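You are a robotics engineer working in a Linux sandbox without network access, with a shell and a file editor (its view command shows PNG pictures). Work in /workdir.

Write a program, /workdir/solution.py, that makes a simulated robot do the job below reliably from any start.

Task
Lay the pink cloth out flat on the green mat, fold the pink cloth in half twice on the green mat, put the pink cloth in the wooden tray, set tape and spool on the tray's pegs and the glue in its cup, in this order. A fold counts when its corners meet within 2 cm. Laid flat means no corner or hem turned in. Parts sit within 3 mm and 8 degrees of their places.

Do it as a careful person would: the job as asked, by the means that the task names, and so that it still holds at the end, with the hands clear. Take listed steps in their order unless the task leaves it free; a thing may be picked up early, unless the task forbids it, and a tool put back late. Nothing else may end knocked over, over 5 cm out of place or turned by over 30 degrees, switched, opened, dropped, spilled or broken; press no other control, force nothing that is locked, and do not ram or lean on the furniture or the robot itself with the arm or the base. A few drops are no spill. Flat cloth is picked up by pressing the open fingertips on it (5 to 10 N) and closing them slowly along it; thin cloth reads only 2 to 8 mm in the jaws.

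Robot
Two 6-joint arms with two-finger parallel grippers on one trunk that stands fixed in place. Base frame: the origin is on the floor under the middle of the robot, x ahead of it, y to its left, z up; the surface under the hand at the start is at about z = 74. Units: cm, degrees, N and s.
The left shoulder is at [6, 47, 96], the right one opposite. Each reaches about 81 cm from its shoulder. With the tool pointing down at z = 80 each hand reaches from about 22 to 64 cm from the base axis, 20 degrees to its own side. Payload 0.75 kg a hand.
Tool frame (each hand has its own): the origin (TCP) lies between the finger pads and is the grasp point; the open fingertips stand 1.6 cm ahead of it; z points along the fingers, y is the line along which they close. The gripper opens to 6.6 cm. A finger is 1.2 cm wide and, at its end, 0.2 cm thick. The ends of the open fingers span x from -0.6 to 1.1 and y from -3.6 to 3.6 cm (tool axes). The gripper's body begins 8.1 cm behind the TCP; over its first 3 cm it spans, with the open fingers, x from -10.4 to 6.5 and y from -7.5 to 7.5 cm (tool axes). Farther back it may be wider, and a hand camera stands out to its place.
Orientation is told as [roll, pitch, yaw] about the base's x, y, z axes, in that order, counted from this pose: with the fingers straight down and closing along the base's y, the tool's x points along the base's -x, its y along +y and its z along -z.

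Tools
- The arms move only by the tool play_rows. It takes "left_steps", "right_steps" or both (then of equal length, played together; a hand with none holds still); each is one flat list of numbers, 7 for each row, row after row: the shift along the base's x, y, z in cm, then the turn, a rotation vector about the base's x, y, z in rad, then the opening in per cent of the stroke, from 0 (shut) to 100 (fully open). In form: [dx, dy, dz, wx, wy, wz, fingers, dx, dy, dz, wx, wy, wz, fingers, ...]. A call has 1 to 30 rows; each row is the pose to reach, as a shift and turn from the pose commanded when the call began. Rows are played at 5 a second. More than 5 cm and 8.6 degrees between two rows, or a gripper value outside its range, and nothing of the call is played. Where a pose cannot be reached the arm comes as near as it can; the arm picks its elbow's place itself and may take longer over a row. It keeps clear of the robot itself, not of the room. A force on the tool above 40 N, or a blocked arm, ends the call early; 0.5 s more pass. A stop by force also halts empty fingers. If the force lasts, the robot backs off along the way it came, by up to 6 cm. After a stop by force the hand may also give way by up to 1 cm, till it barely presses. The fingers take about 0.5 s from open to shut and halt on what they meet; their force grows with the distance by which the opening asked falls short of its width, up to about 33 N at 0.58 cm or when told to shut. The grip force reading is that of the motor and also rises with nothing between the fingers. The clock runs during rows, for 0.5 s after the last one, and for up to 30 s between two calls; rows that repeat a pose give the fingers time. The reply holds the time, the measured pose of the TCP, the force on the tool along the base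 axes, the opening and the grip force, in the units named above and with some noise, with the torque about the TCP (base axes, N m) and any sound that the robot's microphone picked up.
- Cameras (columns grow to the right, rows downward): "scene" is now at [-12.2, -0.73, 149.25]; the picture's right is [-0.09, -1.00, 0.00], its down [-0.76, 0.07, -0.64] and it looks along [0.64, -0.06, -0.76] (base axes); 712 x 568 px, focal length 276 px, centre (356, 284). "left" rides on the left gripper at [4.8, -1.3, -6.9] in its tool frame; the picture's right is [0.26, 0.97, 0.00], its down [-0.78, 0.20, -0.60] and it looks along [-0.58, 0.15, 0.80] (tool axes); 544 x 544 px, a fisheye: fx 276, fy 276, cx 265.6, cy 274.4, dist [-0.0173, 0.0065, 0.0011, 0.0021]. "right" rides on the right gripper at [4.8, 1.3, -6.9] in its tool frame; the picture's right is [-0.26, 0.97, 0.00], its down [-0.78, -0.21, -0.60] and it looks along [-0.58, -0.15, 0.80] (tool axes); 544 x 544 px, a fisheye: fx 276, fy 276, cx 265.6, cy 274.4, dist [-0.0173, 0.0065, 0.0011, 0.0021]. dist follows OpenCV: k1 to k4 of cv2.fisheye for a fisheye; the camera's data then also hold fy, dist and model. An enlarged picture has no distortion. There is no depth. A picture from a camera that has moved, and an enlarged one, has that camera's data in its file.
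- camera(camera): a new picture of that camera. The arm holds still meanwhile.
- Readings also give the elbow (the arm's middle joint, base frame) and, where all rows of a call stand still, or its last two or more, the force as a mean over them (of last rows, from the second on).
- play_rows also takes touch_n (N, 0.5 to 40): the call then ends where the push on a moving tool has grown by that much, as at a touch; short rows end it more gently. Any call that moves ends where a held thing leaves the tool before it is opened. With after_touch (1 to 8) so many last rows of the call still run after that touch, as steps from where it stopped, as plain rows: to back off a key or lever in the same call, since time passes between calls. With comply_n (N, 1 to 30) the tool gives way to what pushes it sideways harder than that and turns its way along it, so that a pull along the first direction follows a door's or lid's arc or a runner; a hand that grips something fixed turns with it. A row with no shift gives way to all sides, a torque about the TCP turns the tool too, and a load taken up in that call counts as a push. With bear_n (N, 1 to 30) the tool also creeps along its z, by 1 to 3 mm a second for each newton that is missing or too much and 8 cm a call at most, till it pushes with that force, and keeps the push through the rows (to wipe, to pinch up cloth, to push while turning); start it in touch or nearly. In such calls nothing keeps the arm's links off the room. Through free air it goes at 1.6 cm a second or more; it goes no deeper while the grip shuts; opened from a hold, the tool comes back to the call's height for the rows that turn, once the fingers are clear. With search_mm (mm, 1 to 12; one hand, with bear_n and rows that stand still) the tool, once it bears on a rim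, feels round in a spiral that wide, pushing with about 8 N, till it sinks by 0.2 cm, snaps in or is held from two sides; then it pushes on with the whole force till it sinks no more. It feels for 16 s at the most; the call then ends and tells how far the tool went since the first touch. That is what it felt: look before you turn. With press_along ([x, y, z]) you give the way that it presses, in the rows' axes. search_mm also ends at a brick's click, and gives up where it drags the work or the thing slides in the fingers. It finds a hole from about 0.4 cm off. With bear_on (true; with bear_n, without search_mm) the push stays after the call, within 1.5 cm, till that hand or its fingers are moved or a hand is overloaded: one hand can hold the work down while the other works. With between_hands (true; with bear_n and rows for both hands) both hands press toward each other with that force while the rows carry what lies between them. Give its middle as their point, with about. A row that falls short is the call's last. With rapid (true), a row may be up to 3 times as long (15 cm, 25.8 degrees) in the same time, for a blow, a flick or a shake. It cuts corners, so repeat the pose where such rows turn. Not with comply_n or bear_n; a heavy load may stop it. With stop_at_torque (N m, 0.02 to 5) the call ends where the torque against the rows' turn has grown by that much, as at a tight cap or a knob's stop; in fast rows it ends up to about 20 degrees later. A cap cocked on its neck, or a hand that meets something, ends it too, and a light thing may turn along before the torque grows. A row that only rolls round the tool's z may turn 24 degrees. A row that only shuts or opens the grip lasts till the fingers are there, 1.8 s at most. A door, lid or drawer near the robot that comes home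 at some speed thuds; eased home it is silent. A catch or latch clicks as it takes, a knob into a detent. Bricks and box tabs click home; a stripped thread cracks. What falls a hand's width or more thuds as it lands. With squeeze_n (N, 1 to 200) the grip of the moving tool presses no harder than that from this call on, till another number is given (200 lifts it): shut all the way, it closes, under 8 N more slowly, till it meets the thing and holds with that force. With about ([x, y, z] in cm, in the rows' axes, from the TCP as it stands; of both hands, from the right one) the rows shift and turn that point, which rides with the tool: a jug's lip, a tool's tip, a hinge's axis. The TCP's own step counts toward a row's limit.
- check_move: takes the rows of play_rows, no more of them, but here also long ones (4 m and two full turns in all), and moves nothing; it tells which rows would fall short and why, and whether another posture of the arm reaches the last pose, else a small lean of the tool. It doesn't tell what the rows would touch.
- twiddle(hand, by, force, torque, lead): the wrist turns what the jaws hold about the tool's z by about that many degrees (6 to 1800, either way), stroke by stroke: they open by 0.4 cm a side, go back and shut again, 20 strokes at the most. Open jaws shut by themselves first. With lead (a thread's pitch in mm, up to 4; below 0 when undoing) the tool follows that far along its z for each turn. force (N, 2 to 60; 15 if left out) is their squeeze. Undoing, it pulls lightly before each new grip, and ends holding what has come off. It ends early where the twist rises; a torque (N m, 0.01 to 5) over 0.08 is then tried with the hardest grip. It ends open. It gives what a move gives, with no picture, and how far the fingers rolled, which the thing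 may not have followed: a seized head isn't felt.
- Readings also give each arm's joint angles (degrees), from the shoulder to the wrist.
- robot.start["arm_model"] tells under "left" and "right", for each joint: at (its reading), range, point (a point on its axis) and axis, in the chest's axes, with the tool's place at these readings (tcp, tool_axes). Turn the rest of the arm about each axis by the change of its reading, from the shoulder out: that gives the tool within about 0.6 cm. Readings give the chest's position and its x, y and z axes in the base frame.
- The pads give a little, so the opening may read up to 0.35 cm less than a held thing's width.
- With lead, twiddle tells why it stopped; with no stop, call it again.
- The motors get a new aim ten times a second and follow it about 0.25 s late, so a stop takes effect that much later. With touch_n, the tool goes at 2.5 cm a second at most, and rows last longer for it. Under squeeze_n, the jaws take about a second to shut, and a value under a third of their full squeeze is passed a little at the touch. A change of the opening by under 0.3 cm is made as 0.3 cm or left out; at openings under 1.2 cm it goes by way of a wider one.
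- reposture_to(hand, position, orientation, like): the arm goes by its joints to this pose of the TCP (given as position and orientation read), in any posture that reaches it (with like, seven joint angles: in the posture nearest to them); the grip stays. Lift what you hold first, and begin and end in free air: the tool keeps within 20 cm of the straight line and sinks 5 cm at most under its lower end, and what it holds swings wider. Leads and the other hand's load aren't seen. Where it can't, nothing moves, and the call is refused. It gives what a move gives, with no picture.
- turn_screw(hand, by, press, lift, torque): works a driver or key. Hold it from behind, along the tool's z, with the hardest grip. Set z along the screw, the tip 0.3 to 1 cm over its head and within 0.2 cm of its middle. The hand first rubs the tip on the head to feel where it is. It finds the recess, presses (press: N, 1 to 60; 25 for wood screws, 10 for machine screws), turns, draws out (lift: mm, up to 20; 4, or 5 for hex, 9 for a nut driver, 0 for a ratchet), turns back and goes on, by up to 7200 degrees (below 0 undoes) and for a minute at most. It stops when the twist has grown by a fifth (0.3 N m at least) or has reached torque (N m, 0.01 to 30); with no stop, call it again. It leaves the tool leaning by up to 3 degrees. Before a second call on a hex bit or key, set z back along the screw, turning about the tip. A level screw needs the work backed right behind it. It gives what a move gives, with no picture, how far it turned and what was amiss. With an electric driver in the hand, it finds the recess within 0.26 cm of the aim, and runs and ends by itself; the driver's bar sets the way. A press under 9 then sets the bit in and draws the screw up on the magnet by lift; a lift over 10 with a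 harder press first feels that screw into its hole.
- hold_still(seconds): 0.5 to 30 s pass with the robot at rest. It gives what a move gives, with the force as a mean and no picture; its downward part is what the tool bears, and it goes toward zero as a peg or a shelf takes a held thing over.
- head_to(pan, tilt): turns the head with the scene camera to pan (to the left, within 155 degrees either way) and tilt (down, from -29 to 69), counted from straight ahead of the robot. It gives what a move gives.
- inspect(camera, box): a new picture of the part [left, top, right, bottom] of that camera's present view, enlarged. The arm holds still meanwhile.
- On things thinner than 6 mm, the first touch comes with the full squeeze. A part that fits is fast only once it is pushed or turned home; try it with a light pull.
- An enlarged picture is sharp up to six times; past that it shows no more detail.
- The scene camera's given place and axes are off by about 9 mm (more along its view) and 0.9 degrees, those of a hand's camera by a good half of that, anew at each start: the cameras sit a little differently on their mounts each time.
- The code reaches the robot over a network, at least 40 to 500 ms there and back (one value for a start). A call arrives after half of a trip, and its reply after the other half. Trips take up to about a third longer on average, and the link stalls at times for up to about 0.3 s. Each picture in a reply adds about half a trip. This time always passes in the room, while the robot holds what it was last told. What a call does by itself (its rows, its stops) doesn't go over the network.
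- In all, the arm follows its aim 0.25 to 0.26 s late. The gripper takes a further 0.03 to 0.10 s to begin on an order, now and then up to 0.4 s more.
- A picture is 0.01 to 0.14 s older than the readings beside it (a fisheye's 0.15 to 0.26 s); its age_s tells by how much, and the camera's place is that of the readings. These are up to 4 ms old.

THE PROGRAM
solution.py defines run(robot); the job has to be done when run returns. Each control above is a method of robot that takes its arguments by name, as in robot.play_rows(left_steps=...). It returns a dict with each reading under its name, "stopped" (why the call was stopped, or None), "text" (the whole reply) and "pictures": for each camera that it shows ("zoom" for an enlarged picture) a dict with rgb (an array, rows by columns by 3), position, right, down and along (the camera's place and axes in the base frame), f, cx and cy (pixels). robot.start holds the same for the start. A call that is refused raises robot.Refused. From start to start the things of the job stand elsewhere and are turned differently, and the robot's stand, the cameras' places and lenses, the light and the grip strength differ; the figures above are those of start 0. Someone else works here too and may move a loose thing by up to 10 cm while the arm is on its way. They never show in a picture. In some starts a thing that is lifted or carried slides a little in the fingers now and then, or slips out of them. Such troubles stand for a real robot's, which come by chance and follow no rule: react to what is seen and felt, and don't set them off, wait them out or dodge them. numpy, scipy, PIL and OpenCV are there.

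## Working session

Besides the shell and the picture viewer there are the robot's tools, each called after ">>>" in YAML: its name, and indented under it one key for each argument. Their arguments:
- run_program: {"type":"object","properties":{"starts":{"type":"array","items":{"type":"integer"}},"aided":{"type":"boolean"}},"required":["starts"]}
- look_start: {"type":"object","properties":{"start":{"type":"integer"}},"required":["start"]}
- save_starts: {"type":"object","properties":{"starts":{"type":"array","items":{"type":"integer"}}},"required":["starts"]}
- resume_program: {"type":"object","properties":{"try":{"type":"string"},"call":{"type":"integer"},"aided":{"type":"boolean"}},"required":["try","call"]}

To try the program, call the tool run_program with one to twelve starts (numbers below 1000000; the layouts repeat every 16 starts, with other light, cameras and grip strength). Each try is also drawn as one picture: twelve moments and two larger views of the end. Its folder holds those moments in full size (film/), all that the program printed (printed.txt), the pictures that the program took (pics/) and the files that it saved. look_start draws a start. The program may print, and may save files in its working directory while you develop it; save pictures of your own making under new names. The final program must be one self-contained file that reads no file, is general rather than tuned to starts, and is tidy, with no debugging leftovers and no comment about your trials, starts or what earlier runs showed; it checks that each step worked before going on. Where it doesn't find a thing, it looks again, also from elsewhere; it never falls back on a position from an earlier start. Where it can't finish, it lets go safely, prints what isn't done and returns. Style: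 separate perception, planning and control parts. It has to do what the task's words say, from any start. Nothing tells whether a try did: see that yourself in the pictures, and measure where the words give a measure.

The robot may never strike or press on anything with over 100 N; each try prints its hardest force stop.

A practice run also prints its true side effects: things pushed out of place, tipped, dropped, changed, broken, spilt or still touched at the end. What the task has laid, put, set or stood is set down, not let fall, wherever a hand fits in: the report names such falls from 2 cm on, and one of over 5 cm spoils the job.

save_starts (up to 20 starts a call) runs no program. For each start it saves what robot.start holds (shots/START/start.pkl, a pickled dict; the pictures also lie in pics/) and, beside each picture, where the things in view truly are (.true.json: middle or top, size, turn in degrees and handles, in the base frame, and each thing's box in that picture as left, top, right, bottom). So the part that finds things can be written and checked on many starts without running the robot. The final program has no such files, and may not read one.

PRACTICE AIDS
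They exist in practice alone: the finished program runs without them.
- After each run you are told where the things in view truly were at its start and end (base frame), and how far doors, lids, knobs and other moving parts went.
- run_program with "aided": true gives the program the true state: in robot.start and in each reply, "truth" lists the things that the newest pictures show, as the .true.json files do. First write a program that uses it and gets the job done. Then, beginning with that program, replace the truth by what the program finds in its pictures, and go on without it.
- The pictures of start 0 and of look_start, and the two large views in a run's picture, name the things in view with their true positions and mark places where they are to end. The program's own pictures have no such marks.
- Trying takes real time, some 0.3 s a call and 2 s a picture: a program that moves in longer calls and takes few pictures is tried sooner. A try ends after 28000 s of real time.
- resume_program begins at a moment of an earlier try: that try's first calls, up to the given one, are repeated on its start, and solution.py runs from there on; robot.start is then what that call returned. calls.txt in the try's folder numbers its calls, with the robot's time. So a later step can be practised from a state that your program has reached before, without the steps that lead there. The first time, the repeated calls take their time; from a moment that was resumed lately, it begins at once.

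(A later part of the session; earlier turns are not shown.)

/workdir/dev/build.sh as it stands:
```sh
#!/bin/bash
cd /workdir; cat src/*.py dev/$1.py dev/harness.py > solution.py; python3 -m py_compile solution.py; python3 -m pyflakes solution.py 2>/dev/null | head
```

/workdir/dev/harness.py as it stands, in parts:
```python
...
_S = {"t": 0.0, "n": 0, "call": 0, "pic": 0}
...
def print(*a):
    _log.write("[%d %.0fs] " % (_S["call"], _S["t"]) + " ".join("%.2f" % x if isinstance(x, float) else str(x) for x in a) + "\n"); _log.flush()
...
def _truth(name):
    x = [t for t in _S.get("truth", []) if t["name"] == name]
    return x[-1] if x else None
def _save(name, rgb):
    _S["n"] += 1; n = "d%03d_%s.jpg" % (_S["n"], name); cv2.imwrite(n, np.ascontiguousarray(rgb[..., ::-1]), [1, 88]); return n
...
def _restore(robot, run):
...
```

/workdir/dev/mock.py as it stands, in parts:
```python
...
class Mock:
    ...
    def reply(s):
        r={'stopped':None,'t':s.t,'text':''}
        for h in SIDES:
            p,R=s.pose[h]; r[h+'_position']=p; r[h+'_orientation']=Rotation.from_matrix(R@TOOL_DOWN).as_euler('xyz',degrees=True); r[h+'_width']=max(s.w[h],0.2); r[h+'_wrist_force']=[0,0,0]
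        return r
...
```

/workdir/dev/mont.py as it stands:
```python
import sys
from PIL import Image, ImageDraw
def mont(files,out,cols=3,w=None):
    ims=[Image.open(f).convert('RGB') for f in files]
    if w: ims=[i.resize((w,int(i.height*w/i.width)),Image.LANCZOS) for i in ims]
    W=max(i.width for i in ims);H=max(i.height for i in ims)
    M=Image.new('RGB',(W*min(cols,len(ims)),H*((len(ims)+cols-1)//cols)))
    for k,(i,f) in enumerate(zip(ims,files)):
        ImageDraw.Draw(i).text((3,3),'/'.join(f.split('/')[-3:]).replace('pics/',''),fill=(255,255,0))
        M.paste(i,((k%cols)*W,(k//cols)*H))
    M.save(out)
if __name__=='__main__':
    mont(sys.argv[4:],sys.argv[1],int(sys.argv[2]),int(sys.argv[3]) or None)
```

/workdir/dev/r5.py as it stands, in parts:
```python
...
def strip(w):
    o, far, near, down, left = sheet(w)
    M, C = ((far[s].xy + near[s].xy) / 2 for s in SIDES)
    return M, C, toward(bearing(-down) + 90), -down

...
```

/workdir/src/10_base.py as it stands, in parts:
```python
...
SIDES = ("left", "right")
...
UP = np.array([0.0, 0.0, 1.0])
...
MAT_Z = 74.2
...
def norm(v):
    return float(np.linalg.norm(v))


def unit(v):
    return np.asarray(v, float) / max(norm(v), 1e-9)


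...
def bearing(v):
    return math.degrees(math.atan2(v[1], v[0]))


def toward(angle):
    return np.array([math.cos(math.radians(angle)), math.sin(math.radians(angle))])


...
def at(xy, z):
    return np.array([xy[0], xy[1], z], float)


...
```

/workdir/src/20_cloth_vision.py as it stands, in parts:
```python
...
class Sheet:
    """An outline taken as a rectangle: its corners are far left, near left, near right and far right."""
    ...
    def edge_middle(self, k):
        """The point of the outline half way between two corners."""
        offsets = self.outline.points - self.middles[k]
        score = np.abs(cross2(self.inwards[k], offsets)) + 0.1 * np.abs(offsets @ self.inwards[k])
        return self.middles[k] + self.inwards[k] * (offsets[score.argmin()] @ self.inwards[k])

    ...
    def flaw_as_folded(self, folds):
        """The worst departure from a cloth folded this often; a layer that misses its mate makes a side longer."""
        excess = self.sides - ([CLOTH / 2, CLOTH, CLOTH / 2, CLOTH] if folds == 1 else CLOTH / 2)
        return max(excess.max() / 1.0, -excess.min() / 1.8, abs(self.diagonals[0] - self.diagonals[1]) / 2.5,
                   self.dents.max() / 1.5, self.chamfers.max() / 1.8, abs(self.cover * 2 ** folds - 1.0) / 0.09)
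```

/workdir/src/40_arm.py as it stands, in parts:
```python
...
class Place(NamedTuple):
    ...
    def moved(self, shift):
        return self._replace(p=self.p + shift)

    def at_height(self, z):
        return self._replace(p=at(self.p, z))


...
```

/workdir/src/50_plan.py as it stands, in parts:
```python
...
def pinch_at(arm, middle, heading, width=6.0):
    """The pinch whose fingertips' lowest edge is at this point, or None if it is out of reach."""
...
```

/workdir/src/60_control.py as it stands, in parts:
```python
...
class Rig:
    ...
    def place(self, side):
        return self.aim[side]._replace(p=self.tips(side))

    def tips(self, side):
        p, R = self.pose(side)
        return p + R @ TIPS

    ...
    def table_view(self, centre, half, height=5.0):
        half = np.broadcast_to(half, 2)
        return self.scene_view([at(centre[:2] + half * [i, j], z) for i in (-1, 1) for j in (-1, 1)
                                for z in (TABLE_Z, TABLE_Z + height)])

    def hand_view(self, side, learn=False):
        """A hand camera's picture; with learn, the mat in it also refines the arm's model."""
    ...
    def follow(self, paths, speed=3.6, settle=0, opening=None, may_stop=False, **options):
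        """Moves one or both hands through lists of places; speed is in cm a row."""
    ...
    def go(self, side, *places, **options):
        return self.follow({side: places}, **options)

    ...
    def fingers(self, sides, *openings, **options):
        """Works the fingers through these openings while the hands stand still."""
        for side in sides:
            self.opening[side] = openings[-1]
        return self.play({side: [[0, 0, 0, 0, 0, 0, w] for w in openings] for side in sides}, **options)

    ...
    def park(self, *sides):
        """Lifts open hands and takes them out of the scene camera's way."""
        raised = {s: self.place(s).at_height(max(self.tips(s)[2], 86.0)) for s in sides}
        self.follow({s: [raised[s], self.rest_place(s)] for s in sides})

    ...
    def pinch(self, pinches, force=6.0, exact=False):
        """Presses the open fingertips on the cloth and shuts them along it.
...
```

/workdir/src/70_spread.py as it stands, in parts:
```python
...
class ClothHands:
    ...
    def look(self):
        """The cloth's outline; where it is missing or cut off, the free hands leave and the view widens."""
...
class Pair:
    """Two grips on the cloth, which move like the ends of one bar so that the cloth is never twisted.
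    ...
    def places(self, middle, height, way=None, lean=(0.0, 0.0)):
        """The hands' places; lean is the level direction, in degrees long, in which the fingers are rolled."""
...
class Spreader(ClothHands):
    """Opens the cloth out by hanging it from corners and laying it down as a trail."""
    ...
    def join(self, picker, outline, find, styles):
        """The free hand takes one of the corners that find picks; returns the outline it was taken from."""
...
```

```bash
cd /workdir; cat > dev/r10.py <<'EOF'

def hv(rig, side, name="hv"):
    v = rig.hand_view(side); _save(name, v.rgb); return v

def wide(rig, name="wide", c=(45.0, -5.0), half=(24.0, 24.0), h=10.0):
    _save(name, rig.table_view(np.array(c), half, h).rgb)

def tc2(rig, text, save=False):
    v = rig.table_view(np.array([42.0, -5.0]), (16.0, 20.0), 14.0)
    if save: _save("wide", v.rgb)
    c = np.array(_truth("pink cloth")["own_corners"]) + at(_S["shift"], -74.3)
    if "order2" not in _S:
        o = np.argsort(-c[:, 1]); _S["order2"] = o
    c = c[_S["order2"]]; d = np.linalg.norm(c[:, None] - c, axis=2)
    print("  TC", text, "L", c[0] - c[1], "R", c[2] - c[3], "L-R", (c[0] + c[1] - c[2] - c[3]) / 2, "gap %.1f" % d.max(), "at", c[0], [(rig.tips(s) - [0, 0, 74.3]).round(1) for s in SIDES], [rig.width(s) for s in SIDES])

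def bench(w, tests):
    rig = w.rig
    for side, xy, heading, width, force, rows in tests:
        pin = pinch_at(rig.arms[side], np.array(xy, float), heading, width)
        rig.go(side, rig.place(side).at_height(max(rig.tips(side)[2], MAT_Z + 5)), pin.place.moved(4 * UP), pin.place.moved(0.6 * UP), opening=width, settle=1)
        P = dict(bear_n=force, press_along=[0, 0, -1])
        rig.fingers([side], *[width] * 12, *np.linspace(width, 0, rows + 1)[1:], 0, 0, **P)
        a = rig.width(side), rig.reply[side + "_wrist_force"]
        rig.go(side, rig.place(side).moved(1.5 * UP), speed=1.5, settle=1); b = rig.width(side)
        print("BENCH", side, xy, "tilt", pin.place.tilt, width, force, rows, a, b)
        rig.go(side, pin.place.moved(0.4 * UP), speed=1.0)
        rig.fingers([side], *[0.0] * 8, *np.linspace(0, width + 0.3 * (width < 6), 8), bear_n=4.0, press_along=[0, 0, -1])
        rig.go(side, rig.place(side).moved(4 * UP))
    rig.park(*SIDES); tc2(rig, "after", True)

def run(robot):
    q = open("/workdir/dev/queue").read().strip().split("\n"); open("/workdir/dev/queue", "w").write("\n".join(q[1:]))
    rig = _restore(robot, "049"); w = Spreader(rig); print(q[0]); eval(q[0])
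EOF
cat > dev/queue <<'EOF'
bench(w,[("right",(37.5,-9),0,4.0,6,18-2),("right",(37.8,-14),0,4.0,14,7),("right",(38.0,-19),0,4.0,22,7),("right",(43,-19),0,6.0,10,16),("right",(43,-11),0,6.0,18,7)]) or bench(w,[("left",(37.0,6),0,3.0,10,7),("left",(37.0,1),0,6.0,12,7),("left",(43.0,5),0,4.0,3,7)])
EOF
dev/build.sh r10
```

```text
(no output)
```

>>> resume_program:
  try: "065_start7"
  call: 87
  aided: true

```text
start 7: the program ran to its end; ended at 357 s after 53 calls; force stops 0; side effects: none; picture: runs/072_start7/film.png
truly, at the start (base frame, cm): pink cloth middle [47.5, 32.1, 76.5], its own corners [[36.7, 33.5, 74.3], [43.6, 27.7, 74.1], [43.6, 23.8, 74.6], [50.9, 37.3, 74.1]], 20% lying open; green mat top [49.0, -10.0, 74.2], turned -90.0 degrees; wooden tray top [56.0, -47.0, 74.5], turned -90.0 degrees; narrow green tape roll middle [29.9, -39.7, 74.8], turned -175.0 degrees; copper wire spool middle [30.6, -46.9, 76.0], turned 172.0 degrees; small white glue bottle middle [30.0, -54.9, 78.7], turned -167.0 degrees; wooden tray middle [51.5, -47.0, 75.7], turned -90.0 degrees
truly, at the end (base frame, cm): pink cloth middle [41.8, -8.2, 74.7], its own corners [[30.7, 6.9, 75.1], [32.0, 7.3, 74.3], [38.3, -27.0, 75.2], [35.9, -22.8, 74.3]], 44% lying open; green mat top [49.0, -10.0, 74.2], turned -90.0 degrees; wooden tray top [56.0, -47.0, 74.5], turned -90.0 degrees; narrow green tape roll middle [29.9, -39.7, 74.8], turned -175.0 degrees; copper wire spool middle [30.6, -46.9, 76.0], turned 172.0 degrees; small white glue bottle middle [30.0, -54.9, 78.7], turned -167.0 degrees; wooden tray middle [51.5, -47.0, 75.7], turned -90.0 degrees
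```

```bash
cd /workdir; r=$(ls -d runs/* | tail -1); echo $r; cut -c1-260 $r/log.txt
```

```text
runs/072_start7
[1 195s] bench(w,[("right",(37.5,-9),0,4.0,6,18-2),("right",(37.8,-14),0,4.0,14,7),("right",(38.0,-19),0,4.0,22,7),("right",(43,-19),0,6.0,10,16),("right",(43,-11),0,6.0,18,7)]) or bench(w,[("left",(37.0,6),0,3.0,10,7),("left",(37.0,1),0,6.0,12,7),("left",(43.
[3 206s]    STOP stopped in row 23 (right hand): the held thing left the tool; the commanded pose is now the measured one
[3 206s]    pull ['right'] span 60.3 [[2.5, 0.1, 2.3], [-1.7, -2.5, 3.3]] [2.5, 1.22]
[4 208s] BENCH right (37.5, -9) tilt 0.00 4.00 6 16 (1.22, [-1.7, -2.5, 3.3]) 0.21
[6 213s]    pull ['right'] span 58.8 [[3.0, -0.1, 1.2], [-4.6, -3.1, 5.5]] [2.5, 4.26]
[9 223s]    pull ['right'] span 64.2 [[0.7, -0.8, 0.4], [-2.3, -2.3, 15.4]] [2.5, 0.0]
[10 224s] BENCH right (37.8, -14) tilt 0.00 4.00 14 7 (0.0, [-2.3, -2.3, 15.4]) 0.00
[12 229s]    pull ['right'] span 63.6 [[0.4, 0.4, 0.5], [-0.3, -0.8, 5.6]] [2.5, 4.29]
[15 237s]    pull ['right'] span 69.1 [[0.2, -0.3, 0.9], [-4.6, -5.4, 25.4]] [2.5, 0.0]
[16 239s] BENCH right (38.0, -19) tilt 0.00 4.00 22 7 (0.0, [-4.6, -5.4, 25.4]) 0.00
[18 244s]    pull ['right'] span 68.5 [[0.3, -0.8, 0.1], [-0.4, 0.9, 6.4]] [2.5, 4.29]
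[21 259s]    pull ['right'] span 69.9 [[-2.4, 0.6, -2.6], [-3.6, -3.1, 12.3]] [2.5, 0.21]
[22 260s] BENCH right (43, -19) tilt 0.00 6.00 10 16 (0.21, [-3.6, -3.1, 12.3]) 0.21
[24 265s]    pull ['right'] span 69.2 [[-1.6, -0.4, -1.0], [-1.9, 2.6, 5.7]] [2.5, 5.93]
[27 278s]    pull ['right'] span 62.4 [[-1.9, 0.5, -0.4], [-1.6, -2.7, 19.5]] [2.5, 0.47]
[28 280s] BENCH right (43, -11) tilt 0.00 6.00 18 7 (0.47, [-1.6, -2.7, 19.5]) 0.18
[30 285s]    pull ['right'] span 61.9 [[-0.9, 0.2, -0.5], [1.2, 2.9, 7.0]] [2.5, 5.98]
[33 289s]   TC after L [ 1.2  0.4 -0.6] R [-3.2  4.7 -0.8] L-R [-7.   31.85  0.1 ] gap 35.3 at [32.25  6.09  0.2 ] [array([32.8, 43.2, 27.4]), array([ 33.2, -42.9,  28.7])] [2.5, 6.01]
[35 304s]    pull ['left'] span 56.7 [[-2.7, 3.3, 11.1], [1.5, -0.2, -1.2]] [0.0, 6.01]
[36 305s] BENCH left (37.0, 6) tilt 0.00 3.00 10 7 (0.0, [-2.7, 3.3, 11.1]) 0.00
[38 310s]    pull ['left'] span 56.2 [[-3.7, 2.7, 5.6], [1.3, 0.7, -0.6]] [3.3, 6.01]
[41 324s]    pull ['left'] span 52.6 [[-0.8, 2.5, 13.7], [1.0, 0.5, 0.0]] [0.31, 6.01]
[42 325s] BENCH left (37.0, 1) tilt 0.00 6.00 12 7 (0.31, [-0.8, 2.5, 13.7]) 0.26
[44 330s]    pull ['left'] span 52.2 [[1.0, -3.1, 6.2], [1.3, -0.4, 0.1]] [5.95, 6.01]
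[47 346s]    pull ['left'] span 57.2 [[-4.1, 5.2, 5.2], [0.8, -0.2, -0.4]] [0.0, 6.01]
[48 347s] BENCH left (43.0, 5) tilt 0.00 4.00 3 7 (0.0, [-4.1, 5.2, 5.2]) 0.00
[50 352s]    pull ['left'] span 56.5 [[-4.9, 5.4, 5.5], [0.0, -0.4, 0.2]] [4.26, 6.01]
[53 357s]   TC after L [ 1.3  0.4 -0.8] R [-2.4  4.2 -0.9] L-R [-5.75 32.   -0.05] gap 34.9 at [31.65  9.19  0.  ] [array([32.9, 42.8, 29.1]), array([ 32.7, -43.2,  27. ])] [4.26, 6.01]
[53 357s] real time 394
```

```bash
cd /workdir; cat >> dev/r10.py <<'EOF'

def doze(w, off=1.0, width=6.6, share=0.5, force=6.0, inset=0.9, drag=4.0, pics=True):
    rig = w.rig; sh = Sheet(w.look(), rig.mat); M = sh.edge_middle(3); N = sh.edge_middle(1); along = unit(M - N)
    tc2(rig, "strip")
    left = pinch_at(rig.arms["left"], N + (width / 2 - off) * along, bearing(along) - 90.0, width)._replace(slide=share * width * along)
    rig.go("left", left.place.moved(8 * UP), opening=width); rig.pinch({"left": left}, force); hv(rig, "left")
    rig.go("left", rig.place("left").moved(at(0.0 * along, 2.0))._replace(roll=28.0), speed=1.5, settle=1); tc2(rig, "left up", pics); hv(rig, "left")
    pin = pinch_at(rig.arms["right"], M - inset * along, bearing(along), 6.0)
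    rig.go("right", pin.place.moved(8 * UP), opening=6.0); rig.pinch({"right": pin}, force)
    tc2(rig, "held", pics)
    pair = Pair(rig); pair.tilts = {s: rig.aim[s].tilt for s in SIDES}; pair.span += 1.0
    extra = 28.0 * toward(pair.way + 180.0)
    def P(m, z, way, lean=np.zeros(2), up=2.5):
        a, b = pair.places(m, z, way, lean), pair.places(m, z + up, way, lean + extra); return {"left": b["left"], "right": a["right"]}
    pair.follow(P(pair.middle, 9.0, pair.way), speed=2.5, settle=1); tc2(rig, "9 up", pics)
    pair.follow(P(pair.middle, 18.0, pair.way), speed=2.5, settle=3); tc2(rig, "hang", pics)
    back = toward(pair.way - 90.0); end = np.array([44.5, -14.0]); lean = 28.0 * back
    pair.follow(P(end + (14.5 + drag) * back, 17.0, pair.way), speed=2.5, settle=3)
    pair.follow(P(end + (drag + 1.5) * back, 3.8, pair.way, lean, 1.5), P(end, 1.3, pair.way, lean, 0.5), speed=2.0, settle=1); tc2(rig, "end")
    rig.fingers(SIDES, 3.0)
    pair.follow(*[{s: rig.place(s).moved(at(-2.5 * back, rise)) for s in SIDES} for rise in (2.5, 8.0)], speed=1.5)
    rig.park(*SIDES); tc2(rig, "free", True); Sheet(w.look(), rig.mat).flaw_as_folded(2)
EOF
echo 'doze(w)' > dev/queue; dev/build.sh r10
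cat > dev/last.sh <<'EOF'
#!/bin/bash
# usage: last.sh N [cols] [width] [pattern]  - logs of the last N runs and a montage of their pictures
cd /workdir; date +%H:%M; n=${1:-1}; rs=$(ls -d runs/* | tail -$n)
for r in $rs; do echo "== $r"; grep -v "   pull \[" $r/log.txt | cut -c1-${W:-250}; done
rm -f /tmp/m.png; f=""; for r in $rs; do f="$f $(ls $r/d*${4:-}*.jpg 2>/dev/null)"; done
python3 dev/mont.py /tmp/m.png ${2:-4} ${3:-400} $f
EOF
chmod +x dev/last.sh
```

```text
(no output)
```

>>> resume_program:
  try: "065_start7"
  call: 87
  aided: true

```text
start 7: the program ran to its end; ended at 244 s after 28 calls; force stops 0; side effects: none; picture: runs/073_start7/film.png
truly, at the start (base frame, cm): pink cloth middle [47.5, 32.1, 76.5], its own corners [[36.7, 33.5, 74.3], [43.6, 27.7, 74.1], [43.6, 23.8, 74.6], [50.9, 37.3, 74.1]], 20% lying open; green mat top [49.0, -10.0, 74.2], turned -90.0 degrees; wooden tray top [56.0, -47.0, 74.5], turned -90.0 degrees; narrow green tape roll middle [29.9, -39.7, 74.8], turned -175.0 degrees; copper wire spool middle [30.6, -46.9, 76.0], turned 172.0 degrees; small white glue bottle middle [30.0, -54.9, 78.7], turned -167.0 degrees; wooden tray middle [51.5, -47.0, 75.7], turned -90.0 degrees
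truly, at the end (base frame, cm): pink cloth middle [45.9, -9.5, 75.6], its own corners [[35.0, -1.6, 74.3], [43.6, 5.7, 75.0], [49.1, -20.9, 74.4], [35.6, -11.1, 74.2]], 30% lying open; green mat top [49.0, -10.0, 74.2], turned -90.0 degrees; wooden tray top [56.0, -47.0, 74.5], turned -90.0 degrees; narrow green tape roll middle [29.9, -39.7, 74.8], turned -175.0 degrees; copper wire spool middle [30.6, -46.9, 76.0], turned 172.0 degrees; small white glue bottle middle [30.0, -54.9, 78.7], turned -167.0 degrees; wooden tray middle [51.5, -47.0, 75.7], turned -90.0 degrees
```

```bash
cd /workdir; dev/last.sh 1 3 520
```

```text
23:20
== runs/073_start7
[1 195s] doze(w)
[2 195s]   look d001_scene.jpg cover 0.47 [[34.9, 10.2, 75.0], [34.6, 8.7, 74.6], [39.0, -26.2, 74.8], [36.7, -24.1, 74.3]] 0.45
[3 195s]   TC strip L [0.3 1.5 0.4] R [-2.3  2.1 -0.5] L-R [-3.1  34.6   0.25] gap 36.6 at [34.55 12.09  0.7 ] [array([32.8, 43.2, 29.3]), array([ 32.9, -43.3,  28.9])] [2.5, 2.5]
[7 208s]   pinch left [37.13 -6.11] head -87 tilt 16 swing 0.00 err [ 2.27 -0.5   0.07] roll 0.7 w 1.01 F [-7.8, 8.5, 7.8]
[10 210s]   TC left up L [0.1 1.6 0.2] R [-2.3  2.5 -0.3] L-R [-3.5  32.45  0.05] gap 34.8 at [33.65 10.39  0.3 ] [array([40.1, -6.1,  0.3]), array([ 32.8, -43.3,  28.9])] [1.01, 2.5]
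[15 226s]   pinch right [50.24 -5.33] head 3 tilt 6 swing 0.00 err [0.31 0.03 0.18] roll 0.2 w 0.16 F [-9.1, -8.3, 8.9]
[16 226s]   TC held L [0.3 1.7 0.3] R [-1.8  2.1 -0.6] L-R [-5.05 32.4  -0.05] gap 34.8 at [34.05 10.69  0.4 ] [array([40.2, -6.2,  0.7]), array([51.1, -5.3,  0.1])] [1.01, 0.16]
[18 228s]   TC 9 up L [-1.3 -6.4 -1. ] R [-4.   9.7 -0.5] L-R [-4.95 24.85  0.25] gap 33.5 at [32.65  2.69  0.  ] [array([40.6, -6.1, 10.8]), array([51. , -4.9,  7.6])] [1.01, 0.16]
[20 230s]   TC hang L [ -7.8 -13.    6. ] R [-13.6  12.    8.7] L-R [-2.8  14.1  -0.45] gap 27.2 at [35.05 -5.11  6.9 ] [array([40.9, -5.7, 20.6]), array([51.6, -4.7, 17.7])] [1.04, 0.16]
[23 235s]   TC end L [-8.2 -7.2 -0.1] R [-13.5   9.9  -0.1] L-R [-2.85 18.05  0.  ] gap 27.2 at [35.05  0.39  0.  ] [array([ 38.8, -14.1,   2.4]), array([ 50.1, -14.1,   2.1])] [1.04, 0.16]
[27 244s]   TC free L [-8.6 -7.3 -0.7] R [-13.5   9.8  -0.2] L-R [-3.05 18.05  0.35] gap 27.2 at [34.65  0.29  0.  ] [array([32.9, 42.9, 29.8]), array([ 33. , -42.9,  28.6])] [3.04, 2.96]
[28 244s]   look d009_scene.jpg cover 0.30 [[35.0, -1.6, 74.3], [43.6, 5.7, 75.0], [49.1, -20.9, 74.4], [35.6, -11.1, 74.2]] 0.30
[28 244s]   folded? 2 flaw 13.03 cover 0.302 sides [15.44 17.58 26.69 30.53] diag [30.51 30.68] dents [8.17 3.35 1.99 0.97] cham [ 2.85 -0.    1.47  4.12] ext 15.6 TRUE gap 27.2 rel [[-0.2, 0.0, 0.0], [8.4, 7.3, 0.7], [13.9, -19.3, 0.1], [0.4, -9.5, 
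[28 244s] real time 116
```

View /tmp/m.png

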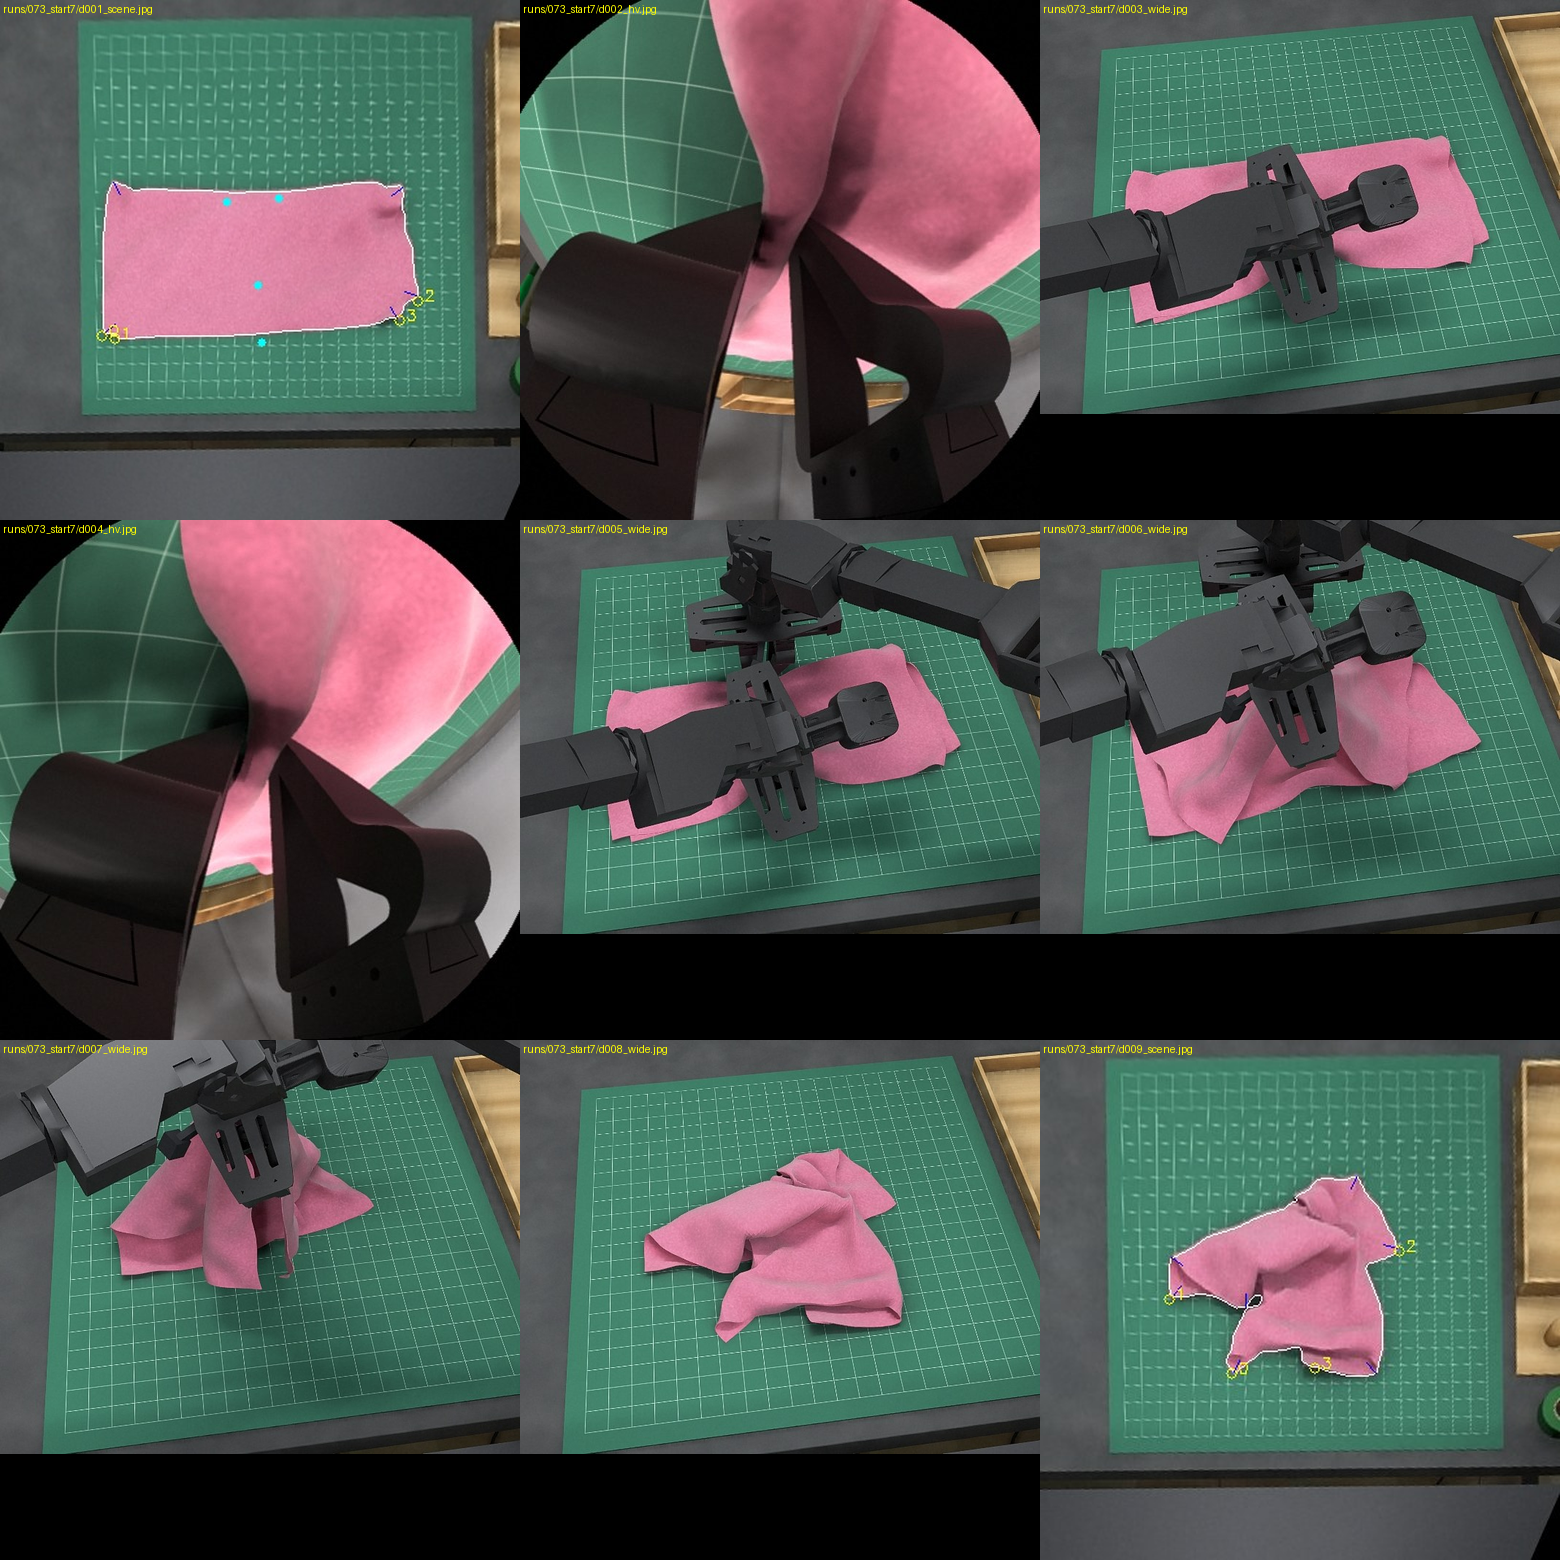

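```bash
cd /workdir; for f in runs/049_start*/log.txt; do echo $f; awk '/F_FOLD_AGAIN/{p=1} p{print} /folded\? 2|starting over/{p=0}' $f | grep -v "pressed\|look d" | cut -c1-170; done
```

```text
runs/049_start0/log.txt
runs/049_start1/log.txt
runs/049_start10/log.txt
runs/049_start11/log.txt
[277 738s] F_FOLD_AGAIN span 86.1 way 90 [2.52, 2.48]
[284 764s]   pinch right [47.99 -5.27] head -2 tilt 6 swing 0.00 err [0.36 0.05 0.25] roll -0.0 w 0.25 F [0.7, 0.5, 7.8]
[294 788s] F_LAY span 14.7 way -178 [0.32, 0.22]
[300 810s]   folded? 2 flaw 2.10 cover 0.269 sides [19.6  18.81 16.77 17.88] diag [26.06 25.51] dents [0.44 0.11 0.12 0.1 ] cham [ 0.62  2.04 -0.02 -0.07] ext 14.6 TRUE g
runs/049_start2/log.txt
runs/049_start3/log.txt
runs/049_start4/log.txt
[142 337s] F_FOLD_AGAIN span 86.1 way 90 [2.48, 2.48]
[153 371s]   pinch right [48.49 -5.47] head 2 tilt 10 swing 0.00 err [-0.31  0.16  0.12] roll -0.2 w 0.22 F [1.8, 2.7, 9.0]
[160 384s] F_LAY span 15.3 way -178 [0.97, 0.18]
[166 397s]   folded? 2 flaw 4.78 cover 0.305 sides [22.28 16.9  19.64 20.44] diag [27.56 28.39] dents [0.83 1.09 1.31 0.22] cham [1.95 0.85 2.41 2.4 ] ext 13.6 TRUE gap 2
[269 656s] F_FOLD_AGAIN span 85.8 way 90 [2.52, 2.52]
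[280 690s]   pinch right [47.9  -4.93] head -2 tilt 10 swing 0.00 err [-0.1   0.54  0.16] roll -0.2 w 0.36 F [-6.1, -8.0, 8.6]
[290 706s] F_LAY span 14.6 way 180 [0.4, 0.29]
[296 719s]   folded? 2 flaw 2.40 cover 0.215 sides [19.25 15.43 18.81 13.17] diag [21.14 26.15] dents [0.19 0.59 0.6  0.5 ] cham [1.08 0.97 0.57 0.61] ext 13.1 TRUE gap 1
runs/049_start5/log.txt
[188 503s] F_FOLD_AGAIN span 86.0 way 90 [2.53, 2.5]
[199 539s]   pinch right [48.39 -6.21] head 2 tilt 4 swing 0.00 err [-0.08  0.58  0.2 ] roll 0.9 w 0.32 F [-7.5, -7.8, 8.2]
[207 555s] F_LAY span 14.8 way -179 [0.32, 0.32]
[213 576s]   folded? 2 flaw 0.40 cover 0.241 sides [17.21 17.16 16.95 17.1 ] diag [24.23 24.15] dents [0.11 0.1  0.13 0.18] cham [-0.11  0.63  0.56  0.01] ext 14.2 TRUE g
runs/049_start6/log.txt
runs/049_start7/log.txt
[184 482s] F_FOLD_AGAIN span 85.8 way 90 [2.52, 2.5]
[195 514s]   pinch right [47.9  -5.12] head 1 tilt 0 swing 0.00 err [0.16 0.82 0.21] roll 0.9 w 0.42 F [-2.5, -2.8, 5.9]
[204 535s] F_LAY span 14.9 way -179 [0.31, 0.39]
[210 552s]   folded? 2 flaw 2.46 cover 0.262 sides [19.96 18.   16.54 17.72] diag [25.38 25.58] dents [0.88 0.29 0.09 0.07] cham [0.52 2.14 0.59 0.38] ext 17.4 TRUE gap 4
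runs/049_start8/log.txt
runs/049_start9/log.txt
[84 203s] F_FOLD_AGAIN span 85.9 way 90 [2.54, 2.54]
[95 233s]   pinch right [47.95 -5.71] head 0 tilt 6 swing 0.00 err [0.08 0.28 0.27] roll 0.7 w 0.22 F [-0.6, -1.1, 6.8]
[103 248s] F_LAY span 14.4 way 179 [0.78, 0.22]
[109 266s]   folded? 2 flaw 7.91 cover 0.334 sides [25.41 14.66 18.64 24.33] diag [33.76 23.49] dents [1.43 0.18 0.12 1.83] cham [3.87 0.21 0.49 0.57] ext 14.8 TRUE gap 2
[174 445s] F_FOLD_AGAIN span 86.2 way 90 [2.51, 2.51]
[185 480s]   pinch right [48.33 -5.52] head 1 tilt 8 swing 0.00 err [-0.78  0.08  0.32] roll -0.4 w 0.28 F [0.4, 0.6, 9.3]
[193 495s] F_LAY span 14.6 way 175 [0.28, 0.25]
[199 512s]   folded? 2 flaw 3.35 cover 0.275 sides [20.85 17.34 18.43 17.44] diag [25.96 26.45] dents [0.74 0.16 0.12 0.24] cham [0.85 1.16 0.03 0.48] ext 13.5 TRUE gap 7
```

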